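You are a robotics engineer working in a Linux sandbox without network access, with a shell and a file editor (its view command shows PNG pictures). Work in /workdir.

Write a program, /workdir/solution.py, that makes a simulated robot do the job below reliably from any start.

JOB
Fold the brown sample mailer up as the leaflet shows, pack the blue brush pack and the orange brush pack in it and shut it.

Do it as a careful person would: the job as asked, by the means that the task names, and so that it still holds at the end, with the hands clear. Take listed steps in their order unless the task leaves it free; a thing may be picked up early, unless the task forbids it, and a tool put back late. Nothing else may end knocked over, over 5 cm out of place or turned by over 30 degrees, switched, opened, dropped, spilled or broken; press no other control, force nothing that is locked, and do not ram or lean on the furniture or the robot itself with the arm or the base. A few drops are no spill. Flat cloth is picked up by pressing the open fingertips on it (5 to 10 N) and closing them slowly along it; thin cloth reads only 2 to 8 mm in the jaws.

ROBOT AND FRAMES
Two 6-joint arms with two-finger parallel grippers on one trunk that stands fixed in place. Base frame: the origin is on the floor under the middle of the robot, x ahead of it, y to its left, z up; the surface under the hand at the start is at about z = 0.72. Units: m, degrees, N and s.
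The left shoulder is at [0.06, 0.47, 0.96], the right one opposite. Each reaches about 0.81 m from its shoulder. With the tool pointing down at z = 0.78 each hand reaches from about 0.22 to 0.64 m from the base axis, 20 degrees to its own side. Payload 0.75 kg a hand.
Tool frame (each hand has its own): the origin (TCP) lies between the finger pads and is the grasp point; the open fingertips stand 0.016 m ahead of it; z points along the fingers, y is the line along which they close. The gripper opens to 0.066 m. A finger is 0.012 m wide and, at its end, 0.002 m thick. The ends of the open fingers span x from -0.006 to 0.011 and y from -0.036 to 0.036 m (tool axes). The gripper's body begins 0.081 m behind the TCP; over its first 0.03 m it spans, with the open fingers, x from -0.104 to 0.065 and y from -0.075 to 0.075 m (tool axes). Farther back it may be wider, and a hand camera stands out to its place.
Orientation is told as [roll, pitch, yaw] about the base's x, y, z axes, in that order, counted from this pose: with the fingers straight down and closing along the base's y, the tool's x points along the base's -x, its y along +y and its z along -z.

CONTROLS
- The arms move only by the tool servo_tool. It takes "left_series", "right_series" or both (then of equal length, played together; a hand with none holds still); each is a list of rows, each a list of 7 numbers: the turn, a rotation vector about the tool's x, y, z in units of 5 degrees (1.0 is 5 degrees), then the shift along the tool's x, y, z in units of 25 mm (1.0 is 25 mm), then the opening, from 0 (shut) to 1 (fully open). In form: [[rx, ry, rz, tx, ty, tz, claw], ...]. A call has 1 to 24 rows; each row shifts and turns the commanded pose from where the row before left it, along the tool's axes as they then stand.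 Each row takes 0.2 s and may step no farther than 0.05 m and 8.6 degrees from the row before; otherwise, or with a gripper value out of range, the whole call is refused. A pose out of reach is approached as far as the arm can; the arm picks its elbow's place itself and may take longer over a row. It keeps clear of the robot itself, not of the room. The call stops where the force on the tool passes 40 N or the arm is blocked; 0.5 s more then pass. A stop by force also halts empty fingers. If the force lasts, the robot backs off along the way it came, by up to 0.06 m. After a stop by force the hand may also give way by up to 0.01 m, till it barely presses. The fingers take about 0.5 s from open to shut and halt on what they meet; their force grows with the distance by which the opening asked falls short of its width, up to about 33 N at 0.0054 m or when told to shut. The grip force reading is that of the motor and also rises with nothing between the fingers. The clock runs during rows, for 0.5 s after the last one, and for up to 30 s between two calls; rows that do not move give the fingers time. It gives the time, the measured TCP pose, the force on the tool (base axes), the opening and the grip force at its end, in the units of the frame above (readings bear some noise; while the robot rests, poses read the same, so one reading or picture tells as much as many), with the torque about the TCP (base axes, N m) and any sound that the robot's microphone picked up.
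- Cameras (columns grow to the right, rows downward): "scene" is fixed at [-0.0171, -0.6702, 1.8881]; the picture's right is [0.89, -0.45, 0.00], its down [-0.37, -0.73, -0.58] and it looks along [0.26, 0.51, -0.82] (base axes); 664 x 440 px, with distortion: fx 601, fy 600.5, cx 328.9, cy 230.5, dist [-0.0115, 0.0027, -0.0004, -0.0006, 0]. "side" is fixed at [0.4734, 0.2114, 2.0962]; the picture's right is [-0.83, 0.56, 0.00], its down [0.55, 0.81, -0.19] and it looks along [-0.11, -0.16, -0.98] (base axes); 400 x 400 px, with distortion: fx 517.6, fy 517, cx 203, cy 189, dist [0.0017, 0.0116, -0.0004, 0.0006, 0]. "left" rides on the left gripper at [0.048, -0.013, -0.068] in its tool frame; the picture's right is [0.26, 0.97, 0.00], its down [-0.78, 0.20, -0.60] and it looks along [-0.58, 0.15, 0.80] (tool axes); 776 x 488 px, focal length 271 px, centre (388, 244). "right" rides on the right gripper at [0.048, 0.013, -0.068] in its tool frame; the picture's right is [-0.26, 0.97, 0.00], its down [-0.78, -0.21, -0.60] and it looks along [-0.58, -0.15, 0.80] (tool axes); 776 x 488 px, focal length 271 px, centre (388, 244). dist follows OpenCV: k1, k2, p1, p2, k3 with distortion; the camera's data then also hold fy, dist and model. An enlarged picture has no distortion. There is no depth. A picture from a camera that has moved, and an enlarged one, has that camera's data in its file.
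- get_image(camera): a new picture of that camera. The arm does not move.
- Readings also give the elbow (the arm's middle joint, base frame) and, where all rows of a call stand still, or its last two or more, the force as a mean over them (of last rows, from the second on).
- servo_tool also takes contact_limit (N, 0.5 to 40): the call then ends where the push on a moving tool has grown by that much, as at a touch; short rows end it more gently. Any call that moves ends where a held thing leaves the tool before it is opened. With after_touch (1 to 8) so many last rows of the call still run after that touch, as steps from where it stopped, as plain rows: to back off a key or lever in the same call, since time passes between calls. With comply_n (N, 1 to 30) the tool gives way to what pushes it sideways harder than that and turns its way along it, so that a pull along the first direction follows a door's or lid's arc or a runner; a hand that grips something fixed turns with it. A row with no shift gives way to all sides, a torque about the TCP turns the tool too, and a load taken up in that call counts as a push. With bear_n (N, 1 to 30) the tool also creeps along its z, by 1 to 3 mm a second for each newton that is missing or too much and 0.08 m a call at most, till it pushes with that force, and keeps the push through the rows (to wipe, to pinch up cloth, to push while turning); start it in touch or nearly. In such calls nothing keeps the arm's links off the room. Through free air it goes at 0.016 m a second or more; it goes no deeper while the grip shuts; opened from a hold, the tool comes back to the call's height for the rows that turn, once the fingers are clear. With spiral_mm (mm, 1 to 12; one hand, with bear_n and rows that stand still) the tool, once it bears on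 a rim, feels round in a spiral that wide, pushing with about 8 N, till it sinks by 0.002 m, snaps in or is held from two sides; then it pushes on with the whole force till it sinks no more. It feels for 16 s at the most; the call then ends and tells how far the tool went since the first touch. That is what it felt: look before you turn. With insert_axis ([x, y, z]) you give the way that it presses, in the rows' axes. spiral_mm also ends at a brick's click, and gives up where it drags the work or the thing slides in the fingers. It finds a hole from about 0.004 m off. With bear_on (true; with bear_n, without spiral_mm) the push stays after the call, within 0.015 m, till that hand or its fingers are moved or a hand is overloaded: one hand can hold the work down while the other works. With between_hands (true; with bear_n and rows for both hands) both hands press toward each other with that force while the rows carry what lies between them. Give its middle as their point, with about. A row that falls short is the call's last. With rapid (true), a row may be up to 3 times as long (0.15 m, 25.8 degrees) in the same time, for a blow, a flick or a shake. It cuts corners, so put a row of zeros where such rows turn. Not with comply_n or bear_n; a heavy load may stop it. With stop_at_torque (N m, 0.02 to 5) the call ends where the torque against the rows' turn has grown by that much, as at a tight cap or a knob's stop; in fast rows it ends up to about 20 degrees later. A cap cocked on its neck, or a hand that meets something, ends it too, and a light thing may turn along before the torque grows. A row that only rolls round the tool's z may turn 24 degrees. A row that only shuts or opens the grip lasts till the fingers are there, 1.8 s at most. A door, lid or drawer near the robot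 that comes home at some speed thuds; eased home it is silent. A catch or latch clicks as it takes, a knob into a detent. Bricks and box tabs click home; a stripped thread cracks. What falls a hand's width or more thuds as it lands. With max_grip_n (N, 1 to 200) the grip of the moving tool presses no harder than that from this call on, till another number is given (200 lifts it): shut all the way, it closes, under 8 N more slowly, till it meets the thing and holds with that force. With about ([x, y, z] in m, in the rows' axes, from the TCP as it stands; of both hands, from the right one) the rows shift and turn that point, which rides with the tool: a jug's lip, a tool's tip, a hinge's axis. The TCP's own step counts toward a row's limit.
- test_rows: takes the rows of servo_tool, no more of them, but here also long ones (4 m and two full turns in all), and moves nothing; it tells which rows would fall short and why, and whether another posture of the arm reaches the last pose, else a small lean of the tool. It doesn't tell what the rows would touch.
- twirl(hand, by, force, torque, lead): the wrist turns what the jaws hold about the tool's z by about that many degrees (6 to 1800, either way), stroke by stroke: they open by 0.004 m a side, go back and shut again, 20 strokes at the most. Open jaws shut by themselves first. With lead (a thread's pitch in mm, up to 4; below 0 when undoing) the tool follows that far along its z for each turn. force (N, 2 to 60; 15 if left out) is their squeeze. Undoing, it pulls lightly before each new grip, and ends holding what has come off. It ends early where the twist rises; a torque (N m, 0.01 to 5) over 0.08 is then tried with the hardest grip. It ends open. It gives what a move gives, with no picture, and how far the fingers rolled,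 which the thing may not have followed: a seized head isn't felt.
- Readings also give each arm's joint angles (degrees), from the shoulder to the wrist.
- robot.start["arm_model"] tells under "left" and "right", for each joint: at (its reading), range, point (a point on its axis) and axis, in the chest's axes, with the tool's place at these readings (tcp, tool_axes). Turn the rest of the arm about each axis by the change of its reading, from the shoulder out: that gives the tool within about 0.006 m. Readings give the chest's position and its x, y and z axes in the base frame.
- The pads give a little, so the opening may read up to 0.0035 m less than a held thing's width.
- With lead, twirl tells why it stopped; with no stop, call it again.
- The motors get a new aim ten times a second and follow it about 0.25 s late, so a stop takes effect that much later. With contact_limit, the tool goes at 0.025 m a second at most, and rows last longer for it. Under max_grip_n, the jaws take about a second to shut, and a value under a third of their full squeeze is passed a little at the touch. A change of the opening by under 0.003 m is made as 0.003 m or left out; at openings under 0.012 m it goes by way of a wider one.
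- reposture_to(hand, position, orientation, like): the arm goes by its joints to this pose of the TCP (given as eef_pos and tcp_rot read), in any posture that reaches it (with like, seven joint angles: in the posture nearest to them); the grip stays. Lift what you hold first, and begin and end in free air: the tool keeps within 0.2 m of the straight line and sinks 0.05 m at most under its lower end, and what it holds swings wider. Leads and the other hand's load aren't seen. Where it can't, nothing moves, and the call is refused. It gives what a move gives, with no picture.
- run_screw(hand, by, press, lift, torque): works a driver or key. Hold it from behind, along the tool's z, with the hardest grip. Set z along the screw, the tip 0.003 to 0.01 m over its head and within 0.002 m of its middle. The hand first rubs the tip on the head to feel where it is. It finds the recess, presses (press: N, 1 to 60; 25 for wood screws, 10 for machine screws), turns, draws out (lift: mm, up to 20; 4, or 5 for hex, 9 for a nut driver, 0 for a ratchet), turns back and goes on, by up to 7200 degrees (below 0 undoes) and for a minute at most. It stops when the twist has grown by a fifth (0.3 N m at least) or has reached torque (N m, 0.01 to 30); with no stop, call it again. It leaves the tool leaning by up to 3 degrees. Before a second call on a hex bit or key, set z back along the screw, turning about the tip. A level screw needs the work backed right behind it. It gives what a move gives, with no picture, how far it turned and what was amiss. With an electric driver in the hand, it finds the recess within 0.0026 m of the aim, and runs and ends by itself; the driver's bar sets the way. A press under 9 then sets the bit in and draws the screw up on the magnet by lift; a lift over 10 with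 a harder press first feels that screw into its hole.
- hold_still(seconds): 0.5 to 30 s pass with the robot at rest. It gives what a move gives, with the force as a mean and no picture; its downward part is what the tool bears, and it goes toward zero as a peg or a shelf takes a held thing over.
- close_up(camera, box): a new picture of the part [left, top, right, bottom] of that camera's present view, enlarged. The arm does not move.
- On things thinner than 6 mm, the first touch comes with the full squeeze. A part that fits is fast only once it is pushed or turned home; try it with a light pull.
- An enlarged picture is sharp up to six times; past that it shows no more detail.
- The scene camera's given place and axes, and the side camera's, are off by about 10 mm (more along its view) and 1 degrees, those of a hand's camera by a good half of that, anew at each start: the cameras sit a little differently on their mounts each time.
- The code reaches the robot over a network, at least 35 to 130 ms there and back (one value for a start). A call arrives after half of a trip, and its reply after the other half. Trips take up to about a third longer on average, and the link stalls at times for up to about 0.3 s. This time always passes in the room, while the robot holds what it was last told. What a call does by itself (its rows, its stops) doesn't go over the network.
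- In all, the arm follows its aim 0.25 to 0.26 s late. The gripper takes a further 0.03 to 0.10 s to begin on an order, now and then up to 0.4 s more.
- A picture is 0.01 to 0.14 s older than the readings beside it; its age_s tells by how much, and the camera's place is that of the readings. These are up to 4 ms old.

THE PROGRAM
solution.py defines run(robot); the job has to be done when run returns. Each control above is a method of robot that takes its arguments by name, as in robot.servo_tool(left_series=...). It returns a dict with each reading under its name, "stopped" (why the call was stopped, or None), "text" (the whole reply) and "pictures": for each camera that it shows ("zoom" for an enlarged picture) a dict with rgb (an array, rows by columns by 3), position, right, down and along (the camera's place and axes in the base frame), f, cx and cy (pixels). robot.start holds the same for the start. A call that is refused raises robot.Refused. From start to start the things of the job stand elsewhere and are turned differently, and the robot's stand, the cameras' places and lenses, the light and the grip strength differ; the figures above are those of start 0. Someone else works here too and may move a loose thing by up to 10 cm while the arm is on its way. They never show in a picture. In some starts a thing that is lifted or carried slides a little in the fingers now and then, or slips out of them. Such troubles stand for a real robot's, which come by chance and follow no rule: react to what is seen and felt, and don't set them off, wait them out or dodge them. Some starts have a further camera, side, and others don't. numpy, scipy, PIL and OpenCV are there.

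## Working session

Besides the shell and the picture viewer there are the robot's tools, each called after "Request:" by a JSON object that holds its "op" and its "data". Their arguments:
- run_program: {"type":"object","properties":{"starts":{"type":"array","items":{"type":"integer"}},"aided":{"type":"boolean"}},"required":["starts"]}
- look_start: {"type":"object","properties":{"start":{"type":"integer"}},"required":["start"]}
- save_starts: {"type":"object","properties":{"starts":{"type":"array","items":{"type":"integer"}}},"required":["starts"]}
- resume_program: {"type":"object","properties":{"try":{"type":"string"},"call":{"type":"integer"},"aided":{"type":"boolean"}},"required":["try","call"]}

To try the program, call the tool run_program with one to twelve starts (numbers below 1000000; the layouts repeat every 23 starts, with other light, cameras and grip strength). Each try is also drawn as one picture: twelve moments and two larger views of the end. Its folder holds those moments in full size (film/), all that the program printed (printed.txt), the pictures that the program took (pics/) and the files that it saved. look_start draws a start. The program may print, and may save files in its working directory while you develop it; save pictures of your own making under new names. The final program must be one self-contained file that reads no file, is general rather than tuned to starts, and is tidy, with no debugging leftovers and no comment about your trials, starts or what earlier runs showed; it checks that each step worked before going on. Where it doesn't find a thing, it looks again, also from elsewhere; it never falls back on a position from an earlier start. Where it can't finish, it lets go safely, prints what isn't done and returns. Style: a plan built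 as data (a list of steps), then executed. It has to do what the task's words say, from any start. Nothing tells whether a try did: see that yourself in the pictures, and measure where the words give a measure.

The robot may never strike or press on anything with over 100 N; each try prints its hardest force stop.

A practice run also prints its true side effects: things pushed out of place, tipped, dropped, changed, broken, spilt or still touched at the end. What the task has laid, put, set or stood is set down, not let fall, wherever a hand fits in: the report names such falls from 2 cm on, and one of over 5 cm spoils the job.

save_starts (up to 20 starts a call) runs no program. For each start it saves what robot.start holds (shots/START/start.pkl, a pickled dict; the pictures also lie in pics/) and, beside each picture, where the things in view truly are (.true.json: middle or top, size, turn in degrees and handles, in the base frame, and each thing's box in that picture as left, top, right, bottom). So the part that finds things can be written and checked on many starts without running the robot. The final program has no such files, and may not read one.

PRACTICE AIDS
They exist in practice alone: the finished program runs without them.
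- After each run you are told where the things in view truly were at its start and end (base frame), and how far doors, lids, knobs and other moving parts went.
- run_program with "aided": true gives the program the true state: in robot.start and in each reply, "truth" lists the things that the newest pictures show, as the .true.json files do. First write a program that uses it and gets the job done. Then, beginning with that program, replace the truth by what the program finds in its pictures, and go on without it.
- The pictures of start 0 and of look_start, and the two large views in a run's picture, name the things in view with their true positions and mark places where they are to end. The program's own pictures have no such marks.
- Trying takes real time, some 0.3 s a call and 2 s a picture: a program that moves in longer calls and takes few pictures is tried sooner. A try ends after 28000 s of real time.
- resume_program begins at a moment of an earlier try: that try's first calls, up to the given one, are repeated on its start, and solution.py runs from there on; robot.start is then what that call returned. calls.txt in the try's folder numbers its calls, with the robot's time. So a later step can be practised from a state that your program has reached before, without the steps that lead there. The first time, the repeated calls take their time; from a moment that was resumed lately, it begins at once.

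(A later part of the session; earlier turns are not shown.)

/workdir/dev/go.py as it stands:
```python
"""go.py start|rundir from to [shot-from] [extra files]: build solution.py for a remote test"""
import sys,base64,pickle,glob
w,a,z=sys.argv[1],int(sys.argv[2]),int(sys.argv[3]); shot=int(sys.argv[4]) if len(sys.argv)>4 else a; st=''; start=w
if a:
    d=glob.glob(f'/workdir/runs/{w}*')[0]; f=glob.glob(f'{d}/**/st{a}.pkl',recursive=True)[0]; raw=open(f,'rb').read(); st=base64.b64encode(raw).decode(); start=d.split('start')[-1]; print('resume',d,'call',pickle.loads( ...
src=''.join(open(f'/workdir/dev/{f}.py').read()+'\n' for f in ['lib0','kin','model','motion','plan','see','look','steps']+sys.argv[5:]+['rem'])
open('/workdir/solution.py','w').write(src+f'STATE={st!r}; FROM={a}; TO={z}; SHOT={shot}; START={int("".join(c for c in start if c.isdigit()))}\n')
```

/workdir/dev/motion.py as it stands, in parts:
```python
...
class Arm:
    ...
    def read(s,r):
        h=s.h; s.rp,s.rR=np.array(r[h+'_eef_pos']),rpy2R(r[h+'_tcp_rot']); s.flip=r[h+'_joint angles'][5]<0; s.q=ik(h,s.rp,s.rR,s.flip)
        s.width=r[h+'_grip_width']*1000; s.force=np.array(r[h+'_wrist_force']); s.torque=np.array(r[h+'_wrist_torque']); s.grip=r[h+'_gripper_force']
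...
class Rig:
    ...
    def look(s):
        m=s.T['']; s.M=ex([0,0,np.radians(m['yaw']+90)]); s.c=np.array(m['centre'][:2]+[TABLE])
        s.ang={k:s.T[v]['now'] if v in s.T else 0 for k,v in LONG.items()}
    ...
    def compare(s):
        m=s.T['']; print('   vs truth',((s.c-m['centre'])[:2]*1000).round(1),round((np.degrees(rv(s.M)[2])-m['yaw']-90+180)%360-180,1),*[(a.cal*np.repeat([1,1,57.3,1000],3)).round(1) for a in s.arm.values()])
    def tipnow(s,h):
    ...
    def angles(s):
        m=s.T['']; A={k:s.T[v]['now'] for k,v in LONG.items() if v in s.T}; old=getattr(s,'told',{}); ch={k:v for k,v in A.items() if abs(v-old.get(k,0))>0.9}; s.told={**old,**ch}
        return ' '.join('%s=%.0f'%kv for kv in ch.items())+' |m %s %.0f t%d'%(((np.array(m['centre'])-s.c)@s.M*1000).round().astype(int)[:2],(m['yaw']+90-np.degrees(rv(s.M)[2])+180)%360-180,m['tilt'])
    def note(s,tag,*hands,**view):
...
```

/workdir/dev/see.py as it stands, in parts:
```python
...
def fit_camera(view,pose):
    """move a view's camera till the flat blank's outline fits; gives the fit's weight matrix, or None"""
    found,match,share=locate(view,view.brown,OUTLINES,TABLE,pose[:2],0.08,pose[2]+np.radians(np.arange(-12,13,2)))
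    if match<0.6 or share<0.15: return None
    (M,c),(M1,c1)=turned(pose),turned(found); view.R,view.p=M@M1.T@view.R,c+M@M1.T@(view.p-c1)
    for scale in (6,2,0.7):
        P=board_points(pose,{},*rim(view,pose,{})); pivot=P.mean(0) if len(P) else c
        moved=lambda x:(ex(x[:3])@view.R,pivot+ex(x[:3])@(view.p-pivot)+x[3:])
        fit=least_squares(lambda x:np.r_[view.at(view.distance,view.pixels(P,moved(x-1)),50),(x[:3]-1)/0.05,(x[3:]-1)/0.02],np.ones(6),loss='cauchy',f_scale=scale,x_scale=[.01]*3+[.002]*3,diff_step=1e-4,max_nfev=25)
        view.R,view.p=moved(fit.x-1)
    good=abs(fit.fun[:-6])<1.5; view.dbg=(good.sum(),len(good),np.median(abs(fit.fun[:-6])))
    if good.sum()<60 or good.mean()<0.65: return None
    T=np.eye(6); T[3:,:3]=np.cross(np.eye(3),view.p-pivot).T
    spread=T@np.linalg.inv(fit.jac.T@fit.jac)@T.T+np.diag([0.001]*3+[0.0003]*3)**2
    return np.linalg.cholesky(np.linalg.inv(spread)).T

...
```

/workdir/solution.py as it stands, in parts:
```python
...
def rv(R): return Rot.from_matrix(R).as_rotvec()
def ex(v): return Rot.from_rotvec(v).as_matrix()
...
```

```bash
cd /workdir/dev; python3 - <<'E'
s=open('motion.py').read()
s=s.replace("m=s.T['']; s.M=ex([0,0,np.radians(m['yaw']+90)]); s.c=np.array(m['centre'][:2]+[TABLE])","m=s.T['']; g=getattr(s,'gauge',np.zeros(3)); s.M=ex([0,0,np.radians(m['yaw']+90+g[2])]); s.c=np.array([*(m['centre'][:2]+g[:2]),TABLE])")
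s=s.replace("        m=s.T['']; print('   vs truth'","        m=s.T['']; s.gauge=np.r_[(s.c-m['centre'])[:2],(np.degrees(rv(s.M)[2])-m['yaw']-90+180)%360-180]; print('   vs truth'")
s=s.replace("((np.array(m['centre'])-s.c)@s.M*1000)","((np.array(m['centre'])+getattr(s,'gauge',np.zeros(3))*[1,1,0]-s.c)@s.M*1000)")
open('motion.py','w').write(s)
s=open('see.py').read()
s=s.replace("view.dbg=(good.sum(),len(good),np.median(abs(fit.fun[:-6])))","view.dbg='%d/%d %.2f'%(good.sum(),len(good),np.median(abs(fit.fun[:-6])))")
open('see.py','w').write(s)
E
python3 go.py 0 0 4; python3 -c "import ast;ast.parse(open('../solution.py').read())"
```

```text
(no output)
```

Request:
{"op": "run_program", "data": {"starts": [0,1,2,3,4,5,6,7,8,9,10,12], "aided": true}}

```text
start 0: the program crashed; ended at 5 s after 5 calls; force stops 0; side effects: none; picture: runs/043_start0/film.png
truly, at the start (base frame, m): brown sample mailer middle [0.334, 0.086, 0.721], turned -62.0 degrees; blue brush pack middle [0.359, -0.284, 0.733], turned 58.0 degrees; brown sample mailer inside top [0.338, 0.088, 0.723], turned -62.0 degrees; orange brush pack middle [0.427, -0.327, 0.733], turned 58.0 degrees; black sample tray middle [0.393, -0.306, 0.724], turned -32.0 degrees; brown sample mailer front wall middle [0.261, 0.047, 0.721], turned to 0.0 degrees (shut 90.0, open 0.0); brown sample mailer right front ear middle [0.315, -0.052, 0.721], turned to -0.0 degrees (shut 90.0, open 0.0); brown sample mailer right outer wall middle [0.393, -0.025, 0.721], turned to -0.0 degrees (shut 90.0, open 0.0); brown sample mailer left front ear middle [0.21, 0.147, 0.721], turned to -0.0 degrees (shut 90.0, open 0.0); brown sample mailer back wall middle [0.408, 0.125, 0.721], turned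 to -0.0 degrees (shut 90.0, open 0.0); brown sample mailer right wall top middle [0.409, -0.055, 0.721], turned to -0.0 degrees (shut 90.0, open 0.0); brown sample mailer left outer wall middle [0.276, 0.196, 0.721], turned to -0.0 degrees (shut 90.0, open 0.0); brown sample mailer right back ear middle [0.459, 0.025, 0.721], turned to 0.0 degrees (shut 90.0, open 0.0); brown sample mailer right inner wall middle [0.425, -0.085, 0.721], turned to -0.0 degrees (shut 90.0, open 0.0); brown sample mailer left wall top middle [0.26, 0.227, 0.721], turned to -0.0 degrees (shut 90.0, open 0.0); brown sample mailer left back ear middle [0.354, 0.224, 0.721], turned to 0.0 degrees (shut 90.0, open 0.0)
truly, at the end (base frame, m): brown sample mailer middle [0.334, 0.086, 0.721], turned -62.0 degrees; blue brush pack middle [0.359, -0.284, 0.733], turned 58.0 degrees; brown sample mailer inside top [0.338, 0.088, 0.723], turned -62.0 degrees; orange brush pack middle [0.427, -0.327, 0.733], turned 58.0 degrees; black sample tray middle [0.393, -0.306, 0.724], turned -32.0 degrees; blue work t-shirt middle [0.455, 0.603, 0.774], its own corners (two of the hem, then the upper outer ends) [[0.494, 0.682, 0.722], [0.453, 0.638, 0.721], [0.401, 0.686, 0.746], [0.437, 0.68, 0.721]], the middle of its top edge [0.447, 0.586, 0.813], 10% lying open; brown sample mailer left lid wing middle [0.43, 0.256, 0.721], turned to 0.0 degrees (shut 90.0, open 0.0); brown sample mailer left inner wall middle [0.244, 0.257, 0.721], turned to -0.0 degrees (shut 90.0, open 0.0); brown sample mailer right inner wall middle [0.425, -0.085, 0.721], turned to -0.0 degrees (shut 90.0, open 0.0); brown sample mailer left back ear middle [0.354, 0.224, 0.721], turned to 0.0 degrees (shut 90.0, open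 0.0); brown sample mailer left wall top middle [0.26, 0.227, 0.721], turned to -0.0 degrees (shut 90.0, open 0.0); brown sample mailer right front ear middle [0.315, -0.052, 0.721], turned to -0.0 degrees (shut 90.0, open 0.0); brown sample mailer right wall top middle [0.409, -0.055, 0.721], turned to -0.0 degrees (shut 90.0, open 0.0); brown sample mailer left outer wall middle [0.276, 0.196, 0.721], turned to -0.0 degrees (shut 90.0, open 0.0); brown sample mailer right outer wall middle [0.393, -0.025, 0.721], turned to -0.0 degrees (shut 90.0, open 0.0)
truly, parts that move: brown sample mailer front wall turns from 90 (shut) to 0 (open) degrees: 0 at the start, 0 to 0 on the way, 0 at the end; brown sample mailer right front ear turns from 90 (shut) to 0 (open) degrees: -0 at the start, -0 to -0 on the way, -0 at the end; brown sample mailer right outer wall turns from 90 (shut) to 0 (open) degrees: -0 at the start, -0 to -0 on the way, -0 at the end; brown sample mailer left front ear turns from 90 (shut) to 0 (open) degrees: -0 at the start, -0 to -0 on the way, -0 at the end; brown sample mailer back wall turns from 90 (shut) to 0 (open) degrees: -0 at the start, -0 to -0 on the way, -0 at the end; brown sample mailer right wall top turns from 90 (shut) to 0 (open) degrees: -0 at the start, -0 to -0 on the way, -0 at the end; brown sample mailer left outer wall turns from 90 (shut) to 0 (open) degrees: -0 at the start, -0 to -0 on the way, -0 at the end; brown sample mailer right back ear turns from 90 (shut) to 0 (open) degrees: 0 at the start, 0 to 0 on the way, 0 at the end
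Traceback (most recent call last):
  File "solution.py", line 773, in run2
    st=STEPS[i]; b.tag=i; print('==',i,st[0].__name__,*st[1:],b.last['clock'],r.n,'real %.0f'%(time.time()-t0)); st[0](b,*st[1:])
                                                                                                                 ~~~~~^^^^^^^^^^^
  File "solution.py", line 619, in survey
    view=scene_view(b); pose,match,share=locate(view,view.brown,OUTLINES,TABLE,(0.39,0.19),0.18,np.radians(np.arange(-60,61,3)),0.006)
  File "solution.py", line 556, in scene_view
    reply=b.r.get_image(camera='scene'); b.take(reply); pic=reply['pictures']['scene']; view=View(pic,np.stack([pic[k] for k in ('right','down','along')],1),np.array(pic['position']))
                                         ~~~~~~^^^^^^^
  File "solution.py", line 184, in take
    for a in s.arm.values(): a.read(r)
                             ~~~~~~^^^
  File "solution.py", line 164, in read
    h=s.h; s.rp,s.rR=np.array(r[h+'_eef_pos']),rpy2R(r[h+'_tcp_rot']); s.flip=r[h+'_joint angles'][5]<0; s.q=ik(h,s.rp,s.rR,s.flip)
                              ~^^^^^^^^^^^^^^
KeyError: 'left_eef_pos'

During handling of the above exception, another exception occurred:

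Traceback (most recent call last):
  File "solution.py", line 761, in run
    try: run2(robot)
         ~~~~^^^^^^^
  File "solution.py", line 776, in run2
    print(type(e).__name__,e,[(f.name,f.lineno) for f in traceback.extract_tb(e.__traceback__)][1:]); b.note('fail',*HANDS)
                                                                                                      ~~~~~~^^^^^^^^^^^^^^^
  File "solution.py", line 290, in note
    print(tag,*[s.st(h) for h in hands],s.angles(),s.r.report() if OFFLINE else '')
                ~~~~^^^
  File "solution.py", line 285, in st
    def st(s,h): a=s.arm[h]; return '%s%s F%s w%.0f'%(h[0],s.tipnow(h),(a.force@s.M).round(0).astype(int),a.width)
                                                           ~~~~~~~~^^^
  File "solution.py", line 284, in tipnow
    a=s.arm[h]; p,R=a.pose; return ((p+R@np.array([0.004,0,0.016])-s.c)@s.M*1000).round(0).astype(int)
                                                                   ^^^
AttributeError: 'Rig' object has no attribute 'c'

start 1: the program crashed; ended at 5 s after 5 calls; force stops 0; side effects: none; picture: runs/043_start1/film.png
truly, at the start (base frame, m): brown sample mailer middle [0.41, 0.248, 0.721], turned -103.0 degrees; blue brush pack middle [0.495, -0.065, 0.733], turned 14.0 degrees; brown sample mailer inside top [0.414, 0.247, 0.723], turned -103.0 degrees; orange brush pack middle [0.515, -0.143, 0.733], turned 14.0 degrees; brown sample mailer left back ear middle [0.514, 0.34, 0.721], turned to 0.0 degrees (shut 90.0, open 0.0); brown sample mailer left outer wall middle [0.437, 0.37, 0.721], turned to -0.0 degrees (shut 90.0, open 0.0); brown sample mailer back wall middle [0.491, 0.23, 0.721], turned to -0.0 degrees (shut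 90.0, open 0.0); brown sample mailer left wall top middle [0.445, 0.404, 0.721], turned to -0.0 degrees (shut 90.0, open 0.0); brown sample mailer left lid wing middle [0.593, 0.315, 0.721], turned to 0.0 degrees (shut 90.0, open 0.0); brown sample mailer left inner wall middle [0.452, 0.437, 0.721], turned to -0.0 degrees (shut 90.0, open 0.0); brown sample mailer lid middle [0.571, 0.212, 0.721], turned to -0.0 degrees (shut 90.0, open 0.0); brown sample mailer left front ear middle [0.355, 0.376, 0.721], turned to -0.0 degrees (shut 90.0, open 0.0); brown sample mailer front wall middle [0.33, 0.266, 0.721], turned to 0.0 degrees (shut 90.0, open 0.0); brown sample mailer right back ear middle [0.465, 0.121, 0.721], turned to 0.0 degrees (shut 90.0, open 0.0); brown sample mailer tuck flap middle [0.647, 0.195, 0.721], turned to -0.0 degrees (shut 90.0, open 0.0); brown sample mailer right outer wall middle [0.383, 0.126, 0.721], turned to -0.0 degrees (shut 90.0, open 0.0)
truly, at the end (base frame, m): brown sample mailer middle [0.41, 0.248, 0.721], turned -103.0 degrees; blue brush pack middle [0.495, -0.065, 0.733], turned 14.0 degrees; brown sample mailer inside top [0.414, 0.247, 0.723], turned -103.0 degrees; orange brush pack middle [0.515, -0.143, 0.733], turned 14.0 degrees; brown sample mailer left front ear middle [0.355, 0.376, 0.721], turned to -0.0 degrees (shut 90.0, open 0.0); brown sample mailer left wall top middle [0.445, 0.404, 0.721], turned to -0.0 degrees (shut 90.0, open 0.0); brown sample mailer left inner wall middle [0.452, 0.437, 0.721], turned to -0.0 degrees (shut 90.0, open 0.0); brown sample mailer left outer wall middle [0.437, 0.37, 0.721], turned to -0.0 degrees (shut 90.0, open 0.0); brown sample mailer front wall middle [0.33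, 0.266, 0.721], turned to 0.0 degrees (shut 90.0, open 0.0); brown sample mailer left back ear middle [0.514, 0.34, 0.721], turned to 0.0 degrees (shut 90.0, open 0.0); black sample tray middle [0.505, -0.104, 0.724], turned -76.0 degrees; brown sample mailer back wall middle [0.491, 0.23, 0.721], turned to -0.0 degrees (shut 90.0, open 0.0); brown sample mailer left lid wing middle [0.593, 0.315, 0.721], turned to 0.0 degrees (shut 90.0, open 0.0); brown sample mailer right front ear middle [0.306, 0.156, 0.721], turned to -0.0 degrees (shut 90.0, open 0.0)
truly, parts that move: brown sample mailer left back ear turns from 90 (shut) to 0 (open) degrees: 0 at the start, 0 to 0 on the way, 0 at the end; brown sample mailer left outer wall turns from 90 (shut) to 0 (open) degrees: -0 at the start, -0 to -0 on the way, -0 at the end; brown sample mailer back wall turns from 90 (shut) to 0 (open) degrees: -0 at the start, -0 to -0 on the way, -0 at the end; brown sample mailer left wall top turns from 90 (shut) to 0 (open) degrees: -0 at the start, -0 to -0 on the way, -0 at the end; brown sample mailer left lid wing turns from 90 (shut) to 0 (open) degrees: 0 at the start, 0 to 0 on the way, 0 at the end; brown sample mailer left inner wall turns from 90 (shut) to 0 (open) degrees: -0 at the start, -0 to -0 on the way, -0 at the end; brown sample mailer lid turns from 90 (shut) to 0 (open) degrees: -0 at the start, -0 to -0 on the way, -0 at the end; brown sample mailer left front ear turns from 90 (shut) to 0 (open) degrees: -0 at the start, -0 to -0 on the way, -0 at the end
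Traceback (most recent call last):
  File "solution.py", line 773, in run2
    st=STEPS[i]; b.tag=i; print('==',i,st[0].__name__,*st[1:],b.last['clock'],r.n,'real %.0f'%(time.time()-t0)); st[0](b,*st[1:])
                                                                                                                 ~~~~~^^^^^^^^^^^
  File "solution.py", line 619, in survey
    view=scene_view(b); pose,match,share=locate(view,view.brown,OUTLINES,TABLE,(0.39,0.19),0.18,np.radians(np.arange(-60,61,3)),0.006)
  File "solution.py", line 556, in scene_view
    reply=b.r.get_image(camera='scene'); b.take(reply); pic=reply['pictures']['scene']; view=View(pic,np.stack([pic[k] for k in ('right','down','along')],1),np.array(pic['position']))
                                         ~~~~~~^^^^^^^
  File "solution.py", line 184, in take
    for a in s.arm.values(): a.read(r)
                             ~~~~~~^^^
  File "solution.py", line 164, in read
    h=s.h; s.rp,s.rR=np.array(r[h+'_eef_pos']),rpy2R(r[h+'_tcp_rot']); s.flip=r[h+'_joint angles'][5]<0; s.q=ik(h,s.rp,s.rR,s.flip)
                              ~^^^^^^^^^^^^^^
KeyError: 'left_eef_pos'

During handling of the above exception, another exception occurred:

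Traceback (most recent call last):
  File "solution.py", line 761, in run
    try: run2(robot)
         ~~~~^^^^^^^
  File "solution.py", line 776, in run2
    print(type(e).__name__,e,[(f.name,f.lineno) for f in traceback.extract_tb(e.__traceback__)][1:]); b.note('fail',*HANDS)
                                                                                                      ~~~~~~^^^^^^^^^^^^^^^
  File "solution.py", line 290, in note
    print(tag,*[s.st(h) for h in hands],s.angles(),s.r.report() if OFFLINE else '')
                ~~~~^^^
  File "solution.py", line 285, in st
    def st(s,h): a=s.arm[h]; return '%s%s F%s w%.0f'%(h[0],s.tipnow(h),(a.force@s.M).round(0).astype(int),a.width)
                                                           ~~~~~~~~^^^
  File "solution.py", line 284, in tipnow
    a=s.arm[h]; p,R=a.pose; return ((p+R@np.array([0.004,0,0.016])-s.c)@s.M*1000).round(0).astype(int)
                                                                   ^^^
AttributeError: 'Rig' object has no attribute 'c'

start 2: the program crashed; ended at 6 s after 5 calls; force stops 0; side effects: none; picture: runs/043_start2/film.png
truly, at the start (base frame, m): brown sample mailer middle [0.348, 0.292, 0.721], turned -112.0 degrees; blue brush pack middle [0.432, -0.065, 0.733], turned -10.0 degrees; brown sample mailer inside top [0.352, 0.291, 0.723], turned -112.0 degrees; orange brush pack middle [0.418, -0.144, 0.733], turned -10.0 degrees; brown sample mailer back wall middle [0.425, 0.261, 0.721], turned to -0.0 degrees (shut 90.0, open 0.0); brown sample mailer front wall middle [0.272, 0.323, 0.721], turned to 0.0 degrees (shut 90.0, open 0.0); brown sample mailer right outer wall middle [0.302, 0.176, 0.721], turned to -0.0 degrees (shut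 90.0, open 0.0); brown sample mailer right back ear middle [0.382, 0.157, 0.721], turned to 0.0 degrees (shut 90.0, open 0.0); brown sample mailer right front ear middle [0.231, 0.218, 0.721], turned to -0.0 degrees (shut 90.0, open 0.0); brown sample mailer right wall top middle [0.288, 0.144, 0.721], turned to -0.0 degrees (shut 90.0, open 0.0); brown sample mailer left outer wall middle [0.395, 0.408, 0.721], turned to -0.0 degrees (shut 90.0, open 0.0); brown sample mailer left back ear middle [0.466, 0.366, 0.721], turned to 0.0 degrees (shut 90.0, open 0.0); brown sample mailer lid middle [0.501, 0.231, 0.721], turned to -0.0 degrees (shut 90.0, open 0.0); brown sample mailer left front ear middle [0.315, 0.427, 0.721], turned to -0.0 degrees (shut 90.0, open 0.0); brown sample mailer right lid wing middle [0.461, 0.133, 0.721], turned to 0.0 degrees (shut 90.0, open 0.0); brown sample mailer right inner wall middle [0.276, 0.112, 0.721], turned to -0.0 degrees (shut 90.0, open 0.0)
truly, at the end (base frame, m): brown sample mailer middle [0.348, 0.292, 0.721], turned -112.0 degrees; blue brush pack middle [0.432, -0.065, 0.733], turned -10.0 degrees; brown sample mailer inside top [0.352, 0.291, 0.723], turned -112.0 degrees; orange brush pack middle [0.418, -0.144, 0.733], turned -10.0 degrees; brown sample mailer left front ear middle [0.315, 0.427, 0.721], turned to -0.0 degrees (shut 90.0, open 0.0); brown sample mailer left outer wall middle [0.395, 0.408, 0.721], turned to -0.0 degrees (shut 90.0, open 0.0); brown sample mailer left wall top middle [0.408, 0.441, 0.721], turned to -0.0 degrees (shut 90.0, open 0.0); brown sample mailer left inner wall middle [0.421, 0.472, 0.721], turned to -0.0 degrees (shut 90.0, open 0.0); brown sample mailer front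 wall middle [0.272, 0.323, 0.721], turned to 0.0 degrees (shut 90.0, open 0.0); brown sample mailer left back ear middle [0.466, 0.366, 0.721], turned to 0.0 degrees (shut 90.0, open 0.0); brown sample mailer back wall middle [0.425, 0.261, 0.721], turned to -0.0 degrees (shut 90.0, open 0.0); black sample tray middle [0.425, -0.104, 0.724], turned -100.0 degrees; brown sample mailer left lid wing middle [0.54, 0.328, 0.721], turned to 0.0 degrees (shut 90.0, open 0.0); brown sample mailer right front ear middle [0.231, 0.218, 0.721], turned to -0.0 degrees (shut 90.0, open 0.0); brown sample mailer lid middle [0.501, 0.231, 0.721], turned to -0.0 degrees (shut 90.0, open 0.0); brown sample mailer right outer wall middle [0.302, 0.176, 0.721], turned to -0.0 degrees (shut 90.0, open 0.0)
truly, parts that move: brown sample mailer back wall turns from 90 (shut) to 0 (open) degrees: -0 at the start, -0 to -0 on the way, -0 at the end; brown sample mailer front wall turns from 90 (shut) to 0 (open) degrees: 0 at the start, 0 to 0 on the way, 0 at the end; brown sample mailer right outer wall turns from 90 (shut) to 0 (open) degrees: -0 at the start, -0 to -0 on the way, -0 at the end; brown sample mailer right back ear turns from 90 (shut) to 0 (open) degrees: 0 at the start, 0 to 0 on the way, 0 at the end; brown sample mailer right front ear turns from 90 (shut) to 0 (open) degrees: -0 at the start, -0 to -0 on the way, -0 at the end; brown sample mailer right wall top turns from 90 (shut) to 0 (open) degrees: -0 at the start, -0 to -0 on the way, -0 at the end; brown sample mailer left outer wall turns from 90 (shut) to 0 (open) degrees: -0 at the start, -0 to -0 on the way, -0 at the end; brown sample mailer left back ear turns from 90 (shut) to 0 (open) degrees: 0 at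 the start, 0 to 0 on the way, 0 at the end
Traceback (most recent call last):
  File "solution.py", line 773, in run2
    st=STEPS[i]; b.tag=i; print('==',i,st[0].__name__,*st[1:],b.last['clock'],r.n,'real %.0f'%(time.time()-t0)); st[0](b,*st[1:])
                                                                                                                 ~~~~~^^^^^^^^^^^
  File "solution.py", line 619, in survey
    view=scene_view(b); pose,match,share=locate(view,view.brown,OUTLINES,TABLE,(0.39,0.19),0.18,np.radians(np.arange(-60,61,3)),0.006)
  File "solution.py", line 556, in scene_view
    reply=b.r.get_image(camera='scene'); b.take(reply); pic=reply['pictures']['scene']; view=View(pic,np.stack([pic[k] for k in ('right','down','along')],1),np.array(pic['position']))
                                         ~~~~~~^^^^^^^
  File "solution.py", line 184, in take
    for a in s.arm.values(): a.read(r)
                             ~~~~~~^^^
  File "solution.py", line 164, in read
    h=s.h; s.rp,s.rR=np.array(r[h+'_eef_pos']),rpy2R(r[h+'_tcp_rot']); s.flip=r[h+'_joint angles'][5]<0; s.q=ik(h,s.rp,s.rR,s.flip)
                              ~^^^^^^^^^^^^^^
KeyError: 'left_eef_pos'

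During handling of the above exception, another exception occurred:

Traceback (most recent call last):
  File "solution.py", line 761, in run
    try: run2(robot)
         ~~~~^^^^^^^
  File "solution.py", line 776, in run2
    print(type(e).__name__,e,[(f.name,f.lineno) for f in traceback.extract_tb(e.__traceback__)][1:]); b.note('fail',*HANDS)
                                                                                                      ~~~~~~^^^^^^^^^^^^^^^
  File "solution.py", line 290, in note
    print(tag,*[s.st(h) for h in hands],s.angles(),s.r.report() if OFFLINE else '')
                ~~~~^^^
  File "solution.py", line 285, in st
    def st(s,h): a=s.arm[h]; return '%s%s F%s w%.0f'%(h[0],s.tipnow(h),(a.force@s.M).round(0).astype(int),a.width)
                                                           ~~~~~~~~^^^
  File "solution.py", line 284, in tipnow
    a=s.arm[h]; p,R=a.pose; return ((p+R@np.array([0.004,0,0.016])-s.c)@s.M*1000).round(0).astype(int)
                                                                   ^^^
AttributeError: 'Rig' object has no attribute 'c'

start 3: the program crashed; ended at 5 s after 5 calls; force stops 0; side effects: none; picture: runs/043_start3/film.png
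truly, at the start (base frame, m): brown sample mailer middle [0.324, 0.267, 0.721], turned -90.0 degrees; blue brush pack middle [0.422, -0.158, 0.733], turned -120.0 degrees; brown sample mailer inside top [0.328, 0.267, 0.723], turned -90.0 degrees; orange brush pack middle [0.352, -0.118, 0.733], turned -120.0 degrees; brown sample mailer right inner wall middle [0.326, 0.073, 0.721], turned to -0.0 degrees (shut 90.0, open 0.0); black sample tray middle [0.387, -0.138, 0.724], turned 150.0 degrees; brown sample mailer right wall top middle [0.326, 0.107, 0.721], turned to -0.0 degrees (shut 90.0, open 0.0); brown sample mailer right outer wall middle [0.325, 0.142, 0.721], turned to -0.0 degrees (shut 90.0, open 0.0); brown sample mailer right front ear middle [0.244, 0.154, 0.721], turned to -0.0 degrees (shut 90.0, open 0.0); brown sample mailer right back ear middle [0.407, 0.155, 0.721], turned to 0.0 degrees (shut 90.0, open 0.0); brown sample mailer back wall middle [0.408, 0.267, 0.721], turned to -0.0 degrees (shut 90.0, open 0.0); brown sample mailer left back ear middle [0.405, 0.38, 0.721], turned to 0.0 degrees (shut 90.0, open 0.0); brown sample mailer left outer wall middle [0.324, 0.392, 0.721], turned to -0.0 degrees (shut 90.0, open 0.0); brown sample mailer right lid wing middle [0.489, 0.163, 0.721], turned to 0.0 degrees (shut 90.0, open 0.0); brown sample mailer lid middle [0.489, 0.268, 0.721], turned to -0.0 degrees (shut 90.0, open 0.0); brown sample mailer left wall top middle [0.323, 0.427, 0.721], turned to -0.0 degrees (shut 90.0, open 0.0)
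truly, at the end (base frame, m): brown sample mailer middle [0.324, 0.267, 0.721], turned -90.0 degrees; blue brush pack middle [0.422, -0.158, 0.733], turned -120.0 degrees; brown sample mailer inside top [0.328, 0.267, 0.723], turned -90.0 degrees; orange brush pack middle [0.352, -0.118, 0.733], turned -120.0 degrees; brown sample mailer left inner wall middle [0.323, 0.46, 0.721], turned to -0.0 degrees (shut 90.0, open 0.0); brown sample mailer left wall top middle [0.323, 0.427, 0.721], turned to -0.0 degrees (shut 90.0, open 0.0); brown sample mailer left outer wall middle [0.324, 0.392, 0.721], turned to -0.0 degrees (shut 90.0, open 0.0); brown sample mailer left back ear middle [0.405, 0.38, 0.721], turned to 0.0 degrees (shut 90.0, open 0.0); brown sample mailer left front ear middle [0.242, 0.379, 0.721], turned to -0.0 degrees (shut 90.0, open 0.0); brown sample mailer left lid wing middle [0.488, 0.373, 0.721], turned to 0.0 degrees (shut 90.0, open 0.0); black sample tray middle [0.387, -0.138, 0.724], turned 150.0 degrees; brown sample mailer back wall middle [0.408, 0.267, 0.721], turned to -0.0 degrees (shut 90.0, open 0.0); brown sample mailer front wall middle [0.242, 0.266, 0.721], turned to 0.0 degrees (shut 90.0, open 0.0); brown sample mailer lid middle [0.489, 0.268, 0.721], turned to -0.0 degrees (shut 90.0, open 0.0); blue work t-shirt middle [0.454, 0.753, 0.774], its own corners (two of the hem, then the upper outer ends) [[0.493, 0.832, 0.722], [0.453, 0.788, 0.721], [0.401, 0.837, 0.746], [0.437, 0.83, 0.721]], the middle of its top edge [0.447, 0.737, 0.813], 10% lying open; brown sample mailer tuck flap middle [0.567, 0.268, 0.721], turned to -0.0 degrees (shut 90.0, open 0.0)
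truly, parts that move: brown sample mailer right inner wall turns from 90 (shut) to 0 (open) degrees: -0 at the start, -0 to -0 on the way, -0 at the end; brown sample mailer right wall top turns from 90 (shut) to 0 (open) degrees: -0 at the start, -0 to -0 on the way, -0 at the end; brown sample mailer right outer wall turns from 90 (shut) to 0 (open) degrees: -0 at the start, -0 to -0 on the way, -0 at the end; brown sample mailer right front ear turns from 90 (shut) to 0 (open) degrees: -0 at the start, -0 to -0 on the way, -0 at the end; brown sample mailer right back ear turns from 90 (shut) to 0 (open) degrees: 0 at the start, 0 to 0 on the way, 0 at the end; brown sample mailer back wall turns from 90 (shut) to 0 (open) degrees: -0 at the start, -0 to -0 on the way, -0 at the end; brown sample mailer left back ear turns from 90 (shut) to 0 (open) degrees: 0 at the start, 0 to 0 on the way, 0 at the end; brown sample mailer left outer wall turns from 90 (shut) to 0 (open) degrees: -0 at the start, -0 to -0 on the way, -0 at the end
Traceback (most recent call last):
  File "solution.py", line 773, in run2
    st=STEPS[i]; b.tag=i; print('==',i,st[0].__name__,*st[1:],b.last['clock'],r.n,'real %.0f'%(time.time()-t0)); st[0](b,*st[1:])
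                                                                                                                 ~~~~~^^^^^^^^^^^
  File "solution.py", line 619, in survey
    view=scene_view(b); pose,match,share=locate(view,view.brown,OUTLINES,TABLE,(0.39,0.19),0.18,np.radians(np.arange(-60,61,3)),0.006)
  File "solution.py", line 556, in scene_view
    reply=b.r.get_image(camera='scene'); b.take(reply); pic=reply['pictures']['scene']; view=View(pic,np.stack([pic[k] for k in ('right','down','along')],1),np.array(pic['position']))
                                         ~~~~~~^^^^^^^
  File "solution.py", line 184, in take
    for a in s.arm.values(): a.read(r)
                             ~~~~~~^^^
  File "solution.py", line 164, in read
    h=s.h; s.rp,s.rR=np.array(r[h+'_eef_pos']),rpy2R(r[h+'_tcp_rot']); s.flip=r[h+'_joint angles'][5]<0; s.q=ik(h,s.rp,s.rR,s.flip)
                              ~^^^^^^^^^^^^^^
KeyError: 'left_eef_pos'

During handling of the above exception, another exception occurred:

Traceback (most recent call last):
  File "solution.py", line 761, in run
    try: run2(robot)
         ~~~~^^^^^^^
  File "solution.py", line 776, in run2
    print(type(e).__name__,e,[(f.name,f.lineno) for f in traceback.extract_tb(e.__traceback__)][1:]); b.note('fail',*HANDS)
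                                                                                                      ~~~~~~^^^^^^^^^^^^^^^
  File "solution.py", line 290, in note
    print(tag,*[s.st(h) for h in hands],s.angles(),s.r.report() if OFFLINE else '')
                ~~~~^^^
  File "solution.py", line 285, in st
    def st(s,h): a=s.arm[h]; return '%s%s F%s w%.0f'%(h[0],s.tipnow(h),(a.force@s.M).round(0).astype(int),a.width)
                                                           ~~~~~~~~^^^
  File "solution.py", line 284, in tipnow
    a=s.arm[h]; p,R=a.pose; return ((p+R@np.array([0.004,0,0.016])-s.c)@s.M*1000).round(0).astype(int)
                                                                   ^^^
AttributeError: 'Rig' object has no attribute 'c'

start 4: the program crashed; ended at 5 s after 5 calls; force stops 0; side effects: none; picture: runs/043_start4/film.png
truly, at the start (base frame, m): brown sample mailer middle [0.432, 0.188, 0.721], turned -68.0 degrees; blue brush pack middle [0.53, -0.285, 0.733], turned 123.0 degrees; brown sample mailer inside top [0.436, 0.189, 0.723], turned -68.0 degrees; orange brush pack middle [0.597, -0.241, 0.733], turned 123.0 degrees; brown sample mailer front wall middle [0.355, 0.157, 0.721], turned to 0.0 degrees (shut 90.0, open 0.0); brown sample mailer right front ear middle [0.398, 0.053, 0.721], turned to -0.0 degrees (shut 90.0, open 0.0); brown sample mailer right outer wall middle [0.478, 0.071, 0.721], turned to -0.0 degrees (shut 90.0, open 0.0); brown sample mailer left front ear middle [0.315, 0.262, 0.721], turned to -0.0 degrees (shut 90.0, open 0.0); brown sample mailer right wall top middle [0.491, 0.039, 0.721], turned to -0.0 degrees (shut 90.0, open 0.0); brown sample mailer right inner wall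 middle [0.504, 0.007, 0.721], turned to -0.0 degrees (shut 90.0, open 0.0); brown sample mailer left outer wall middle [0.386, 0.304, 0.721], turned to -0.0 degrees (shut 90.0, open 0.0); brown sample mailer back wall middle [0.509, 0.218, 0.721], turned to -0.0 degrees (shut 90.0, open 0.0); brown sample mailer right back ear middle [0.549, 0.113, 0.721], turned to 0.0 degrees (shut 90.0, open 0.0); brown sample mailer left wall top middle [0.373, 0.336, 0.721], turned to -0.0 degrees (shut 90.0, open 0.0); brown sample mailer left back ear middle [0.466, 0.322, 0.721], turned to 0.0 degrees (shut 90.0, open 0.0); brown sample mailer left inner wall middle [0.361, 0.368, 0.721], turned to -0.0 degrees (shut 90.0, open 0.0)
truly, at the end (base frame, m): brown sample mailer middle [0.432, 0.188, 0.721], turned -68.0 degrees; blue brush pack middle [0.53, -0.285, 0.733], turned 123.0 degrees; brown sample mailer inside top [0.436, 0.189, 0.723], turned -68.0 degrees; orange brush pack middle [0.597, -0.241, 0.733], turned 123.0 degrees; brown sample mailer left inner wall middle [0.361, 0.368, 0.721], turned to -0.0 degrees (shut 90.0, open 0.0); brown sample mailer left wall top middle [0.373, 0.336, 0.721], turned to -0.0 degrees (shut 90.0, open 0.0); brown sample mailer left outer wall middle [0.386, 0.304, 0.721], turned to -0.0 degrees (shut 90.0, open 0.0); brown sample mailer left back ear middle [0.466, 0.322, 0.721], turned to 0.0 degrees (shut 90.0, open 0.0); brown sample mailer left front ear middle [0.315, 0.262, 0.721], turned to -0.0 degrees (shut 90.0, open 0.0); black sample tray middle [0.564, -0.263, 0.724], turned 33.0 degrees; brown sample mailer left lid wing middle [0.546, 0.346, 0.721], turned to 0.0 degrees (shut 90.0, open 0.0); blue work t-shirt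 middle [0.555, 0.653, 0.774], its own corners (two of the hem, then the upper outer ends) [[0.594, 0.732, 0.722], [0.553, 0.688, 0.721], [0.501, 0.736, 0.746], [0.537, 0.73, 0.721]], the middle of its top edge [0.547, 0.636, 0.813], 10% lying open; brown sample mailer back wall middle [0.509, 0.218, 0.721], turned to -0.0 degrees (shut 90.0, open 0.0); brown sample mailer front wall middle [0.355, 0.157, 0.721], turned to 0.0 degrees (shut 90.0, open 0.0)
truly, parts that move: brown sample mailer front wall turns from 90 (shut) to 0 (open) degrees: 0 at the start, 0 to 0 on the way, 0 at the end; brown sample mailer right front ear turns from 90 (shut) to 0 (open) degrees: -0 at the start, -0 to -0 on the way, -0 at the end; brown sample mailer right outer wall turns from 90 (shut) to 0 (open) degrees: -0 at the start, -0 to -0 on the way, -0 at the end; brown sample mailer left front ear turns from 90 (shut) to 0 (open) degrees: -0 at the start, -0 to -0 on the way, -0 at the end; brown sample mailer right wall top turns from 90 (shut) to 0 (open) degrees: -0 at the start, -0 to -0 on the way, -0 at the end; brown sample mailer right inner wall turns from 90 (shut) to 0 (open) degrees: -0 at the start, -0 to -0 on the way, -0 at the end; brown sample mailer left outer wall turns from 90 (shut) to 0 (open) degrees: -0 at the start, -0 to -0 on the way, -0 at the end; brown sample mailer back wall turns from 90 (shut) to 0 (open) degrees: -0 at the start, -0 to -0 on the way, -0 at the end
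Traceback (most recent call last):
  File "solution.py", line 773, in run2
    st=STEPS[i]; b.tag=i; print('==',i,st[0].__name__,*st[1:],b.last['clock'],r.n,'real %.0f'%(time.time()-t0)); st[0](b,*st[1:])
                                                                                                                 ~~~~~^^^^^^^^^^^
  File "solution.py", line 619, in survey
    view=scene_view(b); pose,match,share=locate(view,view.brown,OUTLINES,TABLE,(0.39,0.19),0.18,np.radians(np.arange(-60,61,3)),0.006)
  File "solution.py", line 556, in scene_view
    reply=b.r.get_image(camera='scene'); b.take(reply); pic=reply['pictures']['scene']; view=View(pic,np.stack([pic[k] for k in ('right','down','along')],1),np.array(pic['position']))
                                         ~~~~~~^^^^^^^
  File "solution.py", line 184, in take
    for a in s.arm.values(): a.read(r)
                             ~~~~~~^^^
  File "solution.py", line 164, in read
    h=s.h; s.rp,s.rR=np.array(r[h+'_eef_pos']),rpy2R(r[h+'_tcp_rot']); s.flip=r[h+'_joint angles'][5]<0; s.q=ik(h,s.rp,s.rR,s.flip)
                              ~^^^^^^^^^^^^^^
KeyError: 'left_eef_pos'

During handling of the above exception, another exception occurred:

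Traceback (most recent call last):
  File "solution.py", line 761, in run
    try: run2(robot)
         ~~~~^^^^^^^
  File "solution.py", line 776, in run2
    print(type(e).__name__,e,[(f.name,f.lineno) for f in traceback.extract_tb(e.__traceback__)][1:]); b.note('fail',*HANDS)
                                                                                                      ~~~~~~^^^^^^^^^^^^^^^
  File "solution.py", line 290, in note
    print(tag,*[s.st(h) for h in hands],s.angles(),s.r.report() if OFFLINE else '')
                ~~~~^^^
  File "solution.py", line 285, in st
    def st(s,h): a=s.arm[h]; return '%s%s F%s w%.0f'%(h[0],s.tipnow(h),(a.force@s.M).round(0).astype(int),a.width)
                                                           ~~~~~~~~^^^
  File "solution.py", line 284, in tipnow
    a=s.arm[h]; p,R=a.pose; return ((p+R@np.array([0.004,0,0.016])-s.c)@s.M*1000).round(0).astype(int)
                                                                   ^^^
AttributeError: 'Rig' object has no attribute 'c'

start 5: the program crashed; ended at 5 s after 5 calls; force stops 0; side effects: none; picture: runs/043_start5/film.png
truly, at the start (base frame, m): brown sample mailer middle [0.321, 0.132, 0.721], turned -107.0 degrees; blue brush pack middle [0.418, -0.19, 0.733], turned 144.0 degrees; brown sample mailer inside top [0.325, 0.131, 0.723], turned -107.0 degrees; orange brush pack middle [0.465, -0.126, 0.733], turned 144.0 degrees; brown sample mailer left back ear middle [0.432, 0.216, 0.721], turned to 0.0 degrees (shut 90.0, open 0.0); brown sample mailer back wall middle [0.401, 0.108, 0.721], turned to -0.0 degrees (shut 90.0, open 0.0); brown sample mailer left outer wall middle [0.358, 0.252, 0.721], turned to -0.0 degrees (shut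 90.0, open 0.0); brown sample mailer left lid wing middle [0.509, 0.185, 0.721], turned to 0.0 degrees (shut 90.0, open 0.0); brown sample mailer left wall top middle [0.368, 0.285, 0.721], turned to -0.0 degrees (shut 90.0, open 0.0); brown sample mailer lid middle [0.478, 0.084, 0.721], turned to -0.0 degrees (shut 90.0, open 0.0); brown sample mailer left inner wall middle [0.378, 0.318, 0.721], turned to -0.0 degrees (shut 90.0, open 0.0); brown sample mailer left front ear middle [0.276, 0.264, 0.721], turned to -0.0 degrees (shut 90.0, open 0.0); brown sample mailer right inner wall middle [0.265, -0.053, 0.721], turned to -0.0 degrees (shut 90.0, open 0.0); brown sample mailer front wall middle [0.242, 0.157, 0.721], turned to 0.0 degrees (shut 90.0, open 0.0); black sample tray middle [0.441, -0.158, 0.724], turned 54.0 degrees; brown sample mailer right wall top middle [0.275, -0.021, 0.721], turned to -0.0 degrees (shut 90.0, open 0.0)
truly, at the end (base frame, m): brown sample mailer middle [0.321, 0.132, 0.721], turned -107.0 degrees; blue brush pack middle [0.418, -0.19, 0.733], turned 144.0 degrees; brown sample mailer inside top [0.325, 0.131, 0.723], turned -107.0 degrees; orange brush pack middle [0.465, -0.126, 0.733], turned 144.0 degrees; brown sample mailer left inner wall middle [0.378, 0.318, 0.721], turned to -0.0 degrees (shut 90.0, open 0.0); brown sample mailer left wall top middle [0.368, 0.285, 0.721], turned to -0.0 degrees (shut 90.0, open 0.0); black sample tray middle [0.441, -0.158, 0.724], turned 54.0 degrees; brown sample mailer left front ear middle [0.276, 0.264, 0.721], turned to -0.0 degrees (shut 90.0, open 0.0); brown sample mailer left outer wall middle [0.358, 0.252, 0.721], turned to -0.0 degrees (shut 90.0, open 0.0); blue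 work t-shirt middle [0.455, 0.703, 0.774], its own corners (two of the hem, then the upper outer ends) [[0.494, 0.782, 0.722], [0.453, 0.738, 0.721], [0.401, 0.786, 0.746], [0.437, 0.78, 0.721]], the middle of its top edge [0.447, 0.686, 0.813], 10% lying open; brown sample mailer left back ear middle [0.432, 0.216, 0.721], turned to 0.0 degrees (shut 90.0, open 0.0); brown sample mailer right inner wall middle [0.265, -0.053, 0.721], turned to -0.0 degrees (shut 90.0, open 0.0)
truly, parts that move: brown sample mailer left back ear turns from 90 (shut) to 0 (open) degrees: 0 at the start, 0 to 0 on the way, 0 at the end; brown sample mailer back wall turns from 90 (shut) to 0 (open) degrees: -0 at the start, -0 to -0 on the way, -0 at the end; brown sample mailer left outer wall turns from 90 (shut) to 0 (open) degrees: -0 at the start, -0 to -0 on the way, -0 at the end; brown sample mailer left lid wing turns from 90 (shut) to 0 (open) degrees: 0 at the start, 0 to 0 on the way, 0 at the end; brown sample mailer left wall top turns from 90 (shut) to 0 (open) degrees: -0 at the start, -0 to -0 on the way, -0 at the end; brown sample mailer lid turns from 90 (shut) to 0 (open) degrees: -0 at the start, -0 to -0 on the way, -0 at the end; brown sample mailer left inner wall turns from 90 (shut) to 0 (open) degrees: -0 at the start, -0 to -0 on the way, -0 at the end; brown sample mailer left front ear turns from 90 (shut) to 0 (open) degrees: -0 at the start, -0 to -0 on the way, -0 at the end
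Traceback (most recent call last):
  File "solution.py", line 773, in run2
    st=STEPS[i]; b.tag=i; print('==',i,st[0].__name__,*st[1:],b.last['clock'],r.n,'real %.0f'%(time.time()-t0)); st[0](b,*st[1:])
                                                                                                                 ~~~~~^^^^^^^^^^^
  File "solution.py", line 619, in survey
    view=scene_view(b); pose,match,share=locate(view,view.brown,OUTLINES,TABLE,(0.39,0.19),0.18,np.radians(np.arange(-60,61,3)),0.006)
  File "solution.py", line 556, in scene_view
    reply=b.r.get_image(camera='scene'); b.take(reply); pic=reply['pictures']['scene']; view=View(pic,np.stack([pic[k] for k in ('right','down','along')],1),np.array(pic['position']))
                                         ~~~~~~^^^^^^^
  File "solution.py", line 184, in take
    for a in s.arm.values(): a.read(r)
                             ~~~~~~^^^
  File "solution.py", line 164, in read
    h=s.h; s.rp,s.rR=np.array(r[h+'_eef_pos']),rpy2R(r[h+'_tcp_rot']); s.flip=r[h+'_joint angles'][5]<0; s.q=ik(h,s.rp,s.rR,s.flip)
                              ~^^^^^^^^^^^^^^
KeyError: 'left_eef_pos'

During handling of the above exception, another exception occurred:

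Traceback (most recent call last):
  File "solution.py", line 761, in run
    try: run2(robot)
         ~~~~^^^^^^^
  File "solution.py", line 776, in run2
    print(type(e).__name__,e,[(f.name,f.lineno) for f in traceback.extract_tb(e.__traceback__)][1:]); b.note('fail',*HANDS)
                                                                                                      ~~~~~~^^^^^^^^^^^^^^^
  File "solution.py", line 290, in note
    print(tag,*[s.st(h) for h in hands],s.angles(),s.r.report() if OFFLINE else '')
                ~~~~^^^
  File "solution.py", line 285, in st
    def st(s,h): a=s.arm[h]; return '%s%s F%s w%.0f'%(h[0],s.tipnow(h),(a.force@s.M).round(0).astype(int),a.width)
                                                           ~~~~~~~~^^^
  File "solution.py", line 284, in tipnow
    a=s.arm[h]; p,R=a.pose; return ((p+R@np.array([0.004,0,0.016])-s.c)@s.M*1000).round(0).astype(int)
                                                                   ^^^
AttributeError: 'Rig' object has no attribute 'c'

start 6: the program crashed; ended at 5 s after 5 calls; force stops 0; side effects: none; picture: runs/043_start6/film.png
truly, at the start (base frame, m): brown sample mailer middle [0.352, 0.166, 0.721], turned -126.0 degrees; blue brush pack middle [0.414, -0.196, 0.733], turned -71.0 degrees; brown sample mailer inside top [0.356, 0.164, 0.723], turned -126.0 degrees; orange brush pack middle [0.338, -0.221, 0.733], turned -71.0 degrees; brown sample mailer back wall middle [0.419, 0.117, 0.721], turned to -0.0 degrees (shut 90.0, open 0.0); brown sample mailer left back ear middle [0.485, 0.209, 0.721], turned to 0.0 degrees (shut 90.0, open 0.0); brown sample mailer front wall middle [0.285, 0.215, 0.721], turned to 0.0 degrees (shut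 90.0, open 0.0); brown sample mailer left outer wall middle [0.426, 0.267, 0.721], turned to -0.0 degrees (shut 90.0, open 0.0); brown sample mailer lid middle [0.485, 0.069, 0.721], turned to -0.0 degrees (shut 90.0, open 0.0); brown sample mailer right back ear middle [0.352, 0.027, 0.721], turned to 0.0 degrees (shut 90.0, open 0.0); brown sample mailer right outer wall middle [0.279, 0.065, 0.721], turned to -0.0 degrees (shut 90.0, open 0.0); brown sample mailer left wall top middle [0.447, 0.295, 0.721], turned to -0.0 degrees (shut 90.0, open 0.0); brown sample mailer left front ear middle [0.353, 0.305, 0.721], turned to -0.0 degrees (shut 90.0, open 0.0); brown sample mailer left lid wing middle [0.547, 0.154, 0.721], turned to 0.0 degrees (shut 90.0, open 0.0); brown sample mailer right front ear middle [0.22, 0.123, 0.721], turned to -0.0 degrees (shut 90.0, open 0.0); brown sample mailer right wall top middle [0.258, 0.037, 0.721], turned to -0.0 degrees (shut 90.0, open 0.0)
truly, at the end (base frame, m): brown sample mailer middle [0.352, 0.166, 0.721], turned -126.0 degrees; blue brush pack middle [0.414, -0.196, 0.733], turned -71.0 degrees; brown sample mailer inside top [0.356, 0.164, 0.723], turned -126.0 degrees; orange brush pack middle [0.338, -0.221, 0.733], turned -71.0 degrees; black sample tray middle [0.376, -0.209, 0.724], turned -161.0 degrees; brown sample mailer left front ear middle [0.353, 0.305, 0.721], turned to -0.0 degrees (shut 90.0, open 0.0); blue work t-shirt middle [0.455, 0.653, 0.774], its own corners (two of the hem, then the upper outer ends) [[0.494, 0.732, 0.722], [0.453, 0.688, 0.721], [0.401, 0.736, 0.746], [0.437, 0.73, 0.721]], the middle of its top edge [0.447, 0.636, 0.813], 10% lying open; brown sample mailer left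 inner wall middle [0.467, 0.322, 0.721], turned to -0.0 degrees (shut 90.0, open 0.0); brown sample mailer left wall top middle [0.447, 0.295, 0.721], turned to -0.0 degrees (shut 90.0, open 0.0); brown sample mailer left outer wall middle [0.426, 0.267, 0.721], turned to -0.0 degrees (shut 90.0, open 0.0); brown sample mailer front wall middle [0.285, 0.215, 0.721], turned to 0.0 degrees (shut 90.0, open 0.0); brown sample mailer left back ear middle [0.485, 0.209, 0.721], turned to 0.0 degrees (shut 90.0, open 0.0)
truly, parts that move: brown sample mailer back wall turns from 90 (shut) to 0 (open) degrees: -0 at the start, -0 to -0 on the way, -0 at the end; brown sample mailer left back ear turns from 90 (shut) to 0 (open) degrees: 0 at the start, 0 to 0 on the way, 0 at the end; brown sample mailer front wall turns from 90 (shut) to 0 (open) degrees: 0 at the start, 0 to 0 on the way, 0 at the end; brown sample mailer left outer wall turns from 90 (shut) to 0 (open) degrees: -0 at the start, -0 to -0 on the way, -0 at the end; brown sample mailer lid turns from 90 (shut) to 0 (open) degrees: -0 at the start, -0 to -0 on the way, -0 at the end; brown sample mailer right back ear turns from 90 (shut) to 0 (open) degrees: 0 at the start, 0 to 0 on the way, 0 at the end; brown sample mailer right outer wall turns from 90 (shut) to 0 (open) degrees: -0 at the start, -0 to -0 on the way, -0 at the end; brown sample mailer left wall top turns from 90 (shut) to 0 (open) degrees: -0 at the start, -0 to -0 on the way, -0 at the end
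Traceback (most recent call last):
  File "solution.py", line 773, in run2
    st=STEPS[i]; b.tag=i; print('==',i,st[0].__name__,*st[1:],b.last['clock'],r.n,'real %.0f'%(time.time()-t0)); st[0](b,*st[1:])
                                                                                                                 ~~~~~^^^^^^^^^^^
  File "solution.py", line 619, in survey
    view=scene_view(b); pose,match,share=locate(view,view.brown,OUTLINES,TABLE,(0.39,0.19),0.18,np.radians(np.arange(-60,61,3)),0.006)
  File "solution.py", line 556, in scene_view
    reply=b.r.get_image(camera='scene'); b.take(reply); pic=reply['pictures']['scene']; view=View(pic,np.stack([pic[k] for k in ('right','down','along')],1),np.array(pic['position']))
                                         ~~~~~~^^^^^^^
  File "solution.py", line 184, in take
    for a in s.arm.values(): a.read(r)
                             ~~~~~~^^^
  File "solution.py", line 164, in read
    h=s.h; s.rp,s.rR=np.array(r[h+'_eef_pos']),rpy2R(r[h+'_tcp_rot']); s.flip=r[h+'_joint angles'][5]<0; s.q=ik(h,s.rp,s.rR,s.flip)
                              ~^^^^^^^^^^^^^^
KeyError: 'left_eef_pos'

During handling of the above exception, another exception occurred:

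Traceback (most recent call last):
  File "solution.py", line 761, in run
    try: run2(robot)
         ~~~~^^^^^^^
  File "solution.py", line 776, in run2
    print(type(e).__name__,e,[(f.name,f.lineno) for f in traceback.extract_tb(e.__traceback__)][1:]); b.note('fail',*HANDS)
                                                                                                      ~~~~~~^^^^^^^^^^^^^^^
  File "solution.py", line 290, in note
    print(tag,*[s.st(h) for h in hands],s.angles(),s.r.report() if OFFLINE else '')
                ~~~~^^^
  File "solution.py", line 285, in st
    def st(s,h): a=s.arm[h]; return '%s%s F%s w%.0f'%(h[0],s.tipnow(h),(a.force@s.M).round(0).astype(int),a.width)
                                                           ~~~~~~~~^^^
  File "solution.py", line 284, in tipnow
    a=s.arm[h]; p,R=a.pose; return ((p+R@np.array([0.004,0,0.016])-s.c)@s.M*1000).round(0).astype(int)
                                                                   ^^^
AttributeError: 'Rig' object has no attribute 'c'

start 7: the program crashed; ended at 5 s after 5 calls; force stops 0; side effects: none; picture: runs/043_start7/film.png
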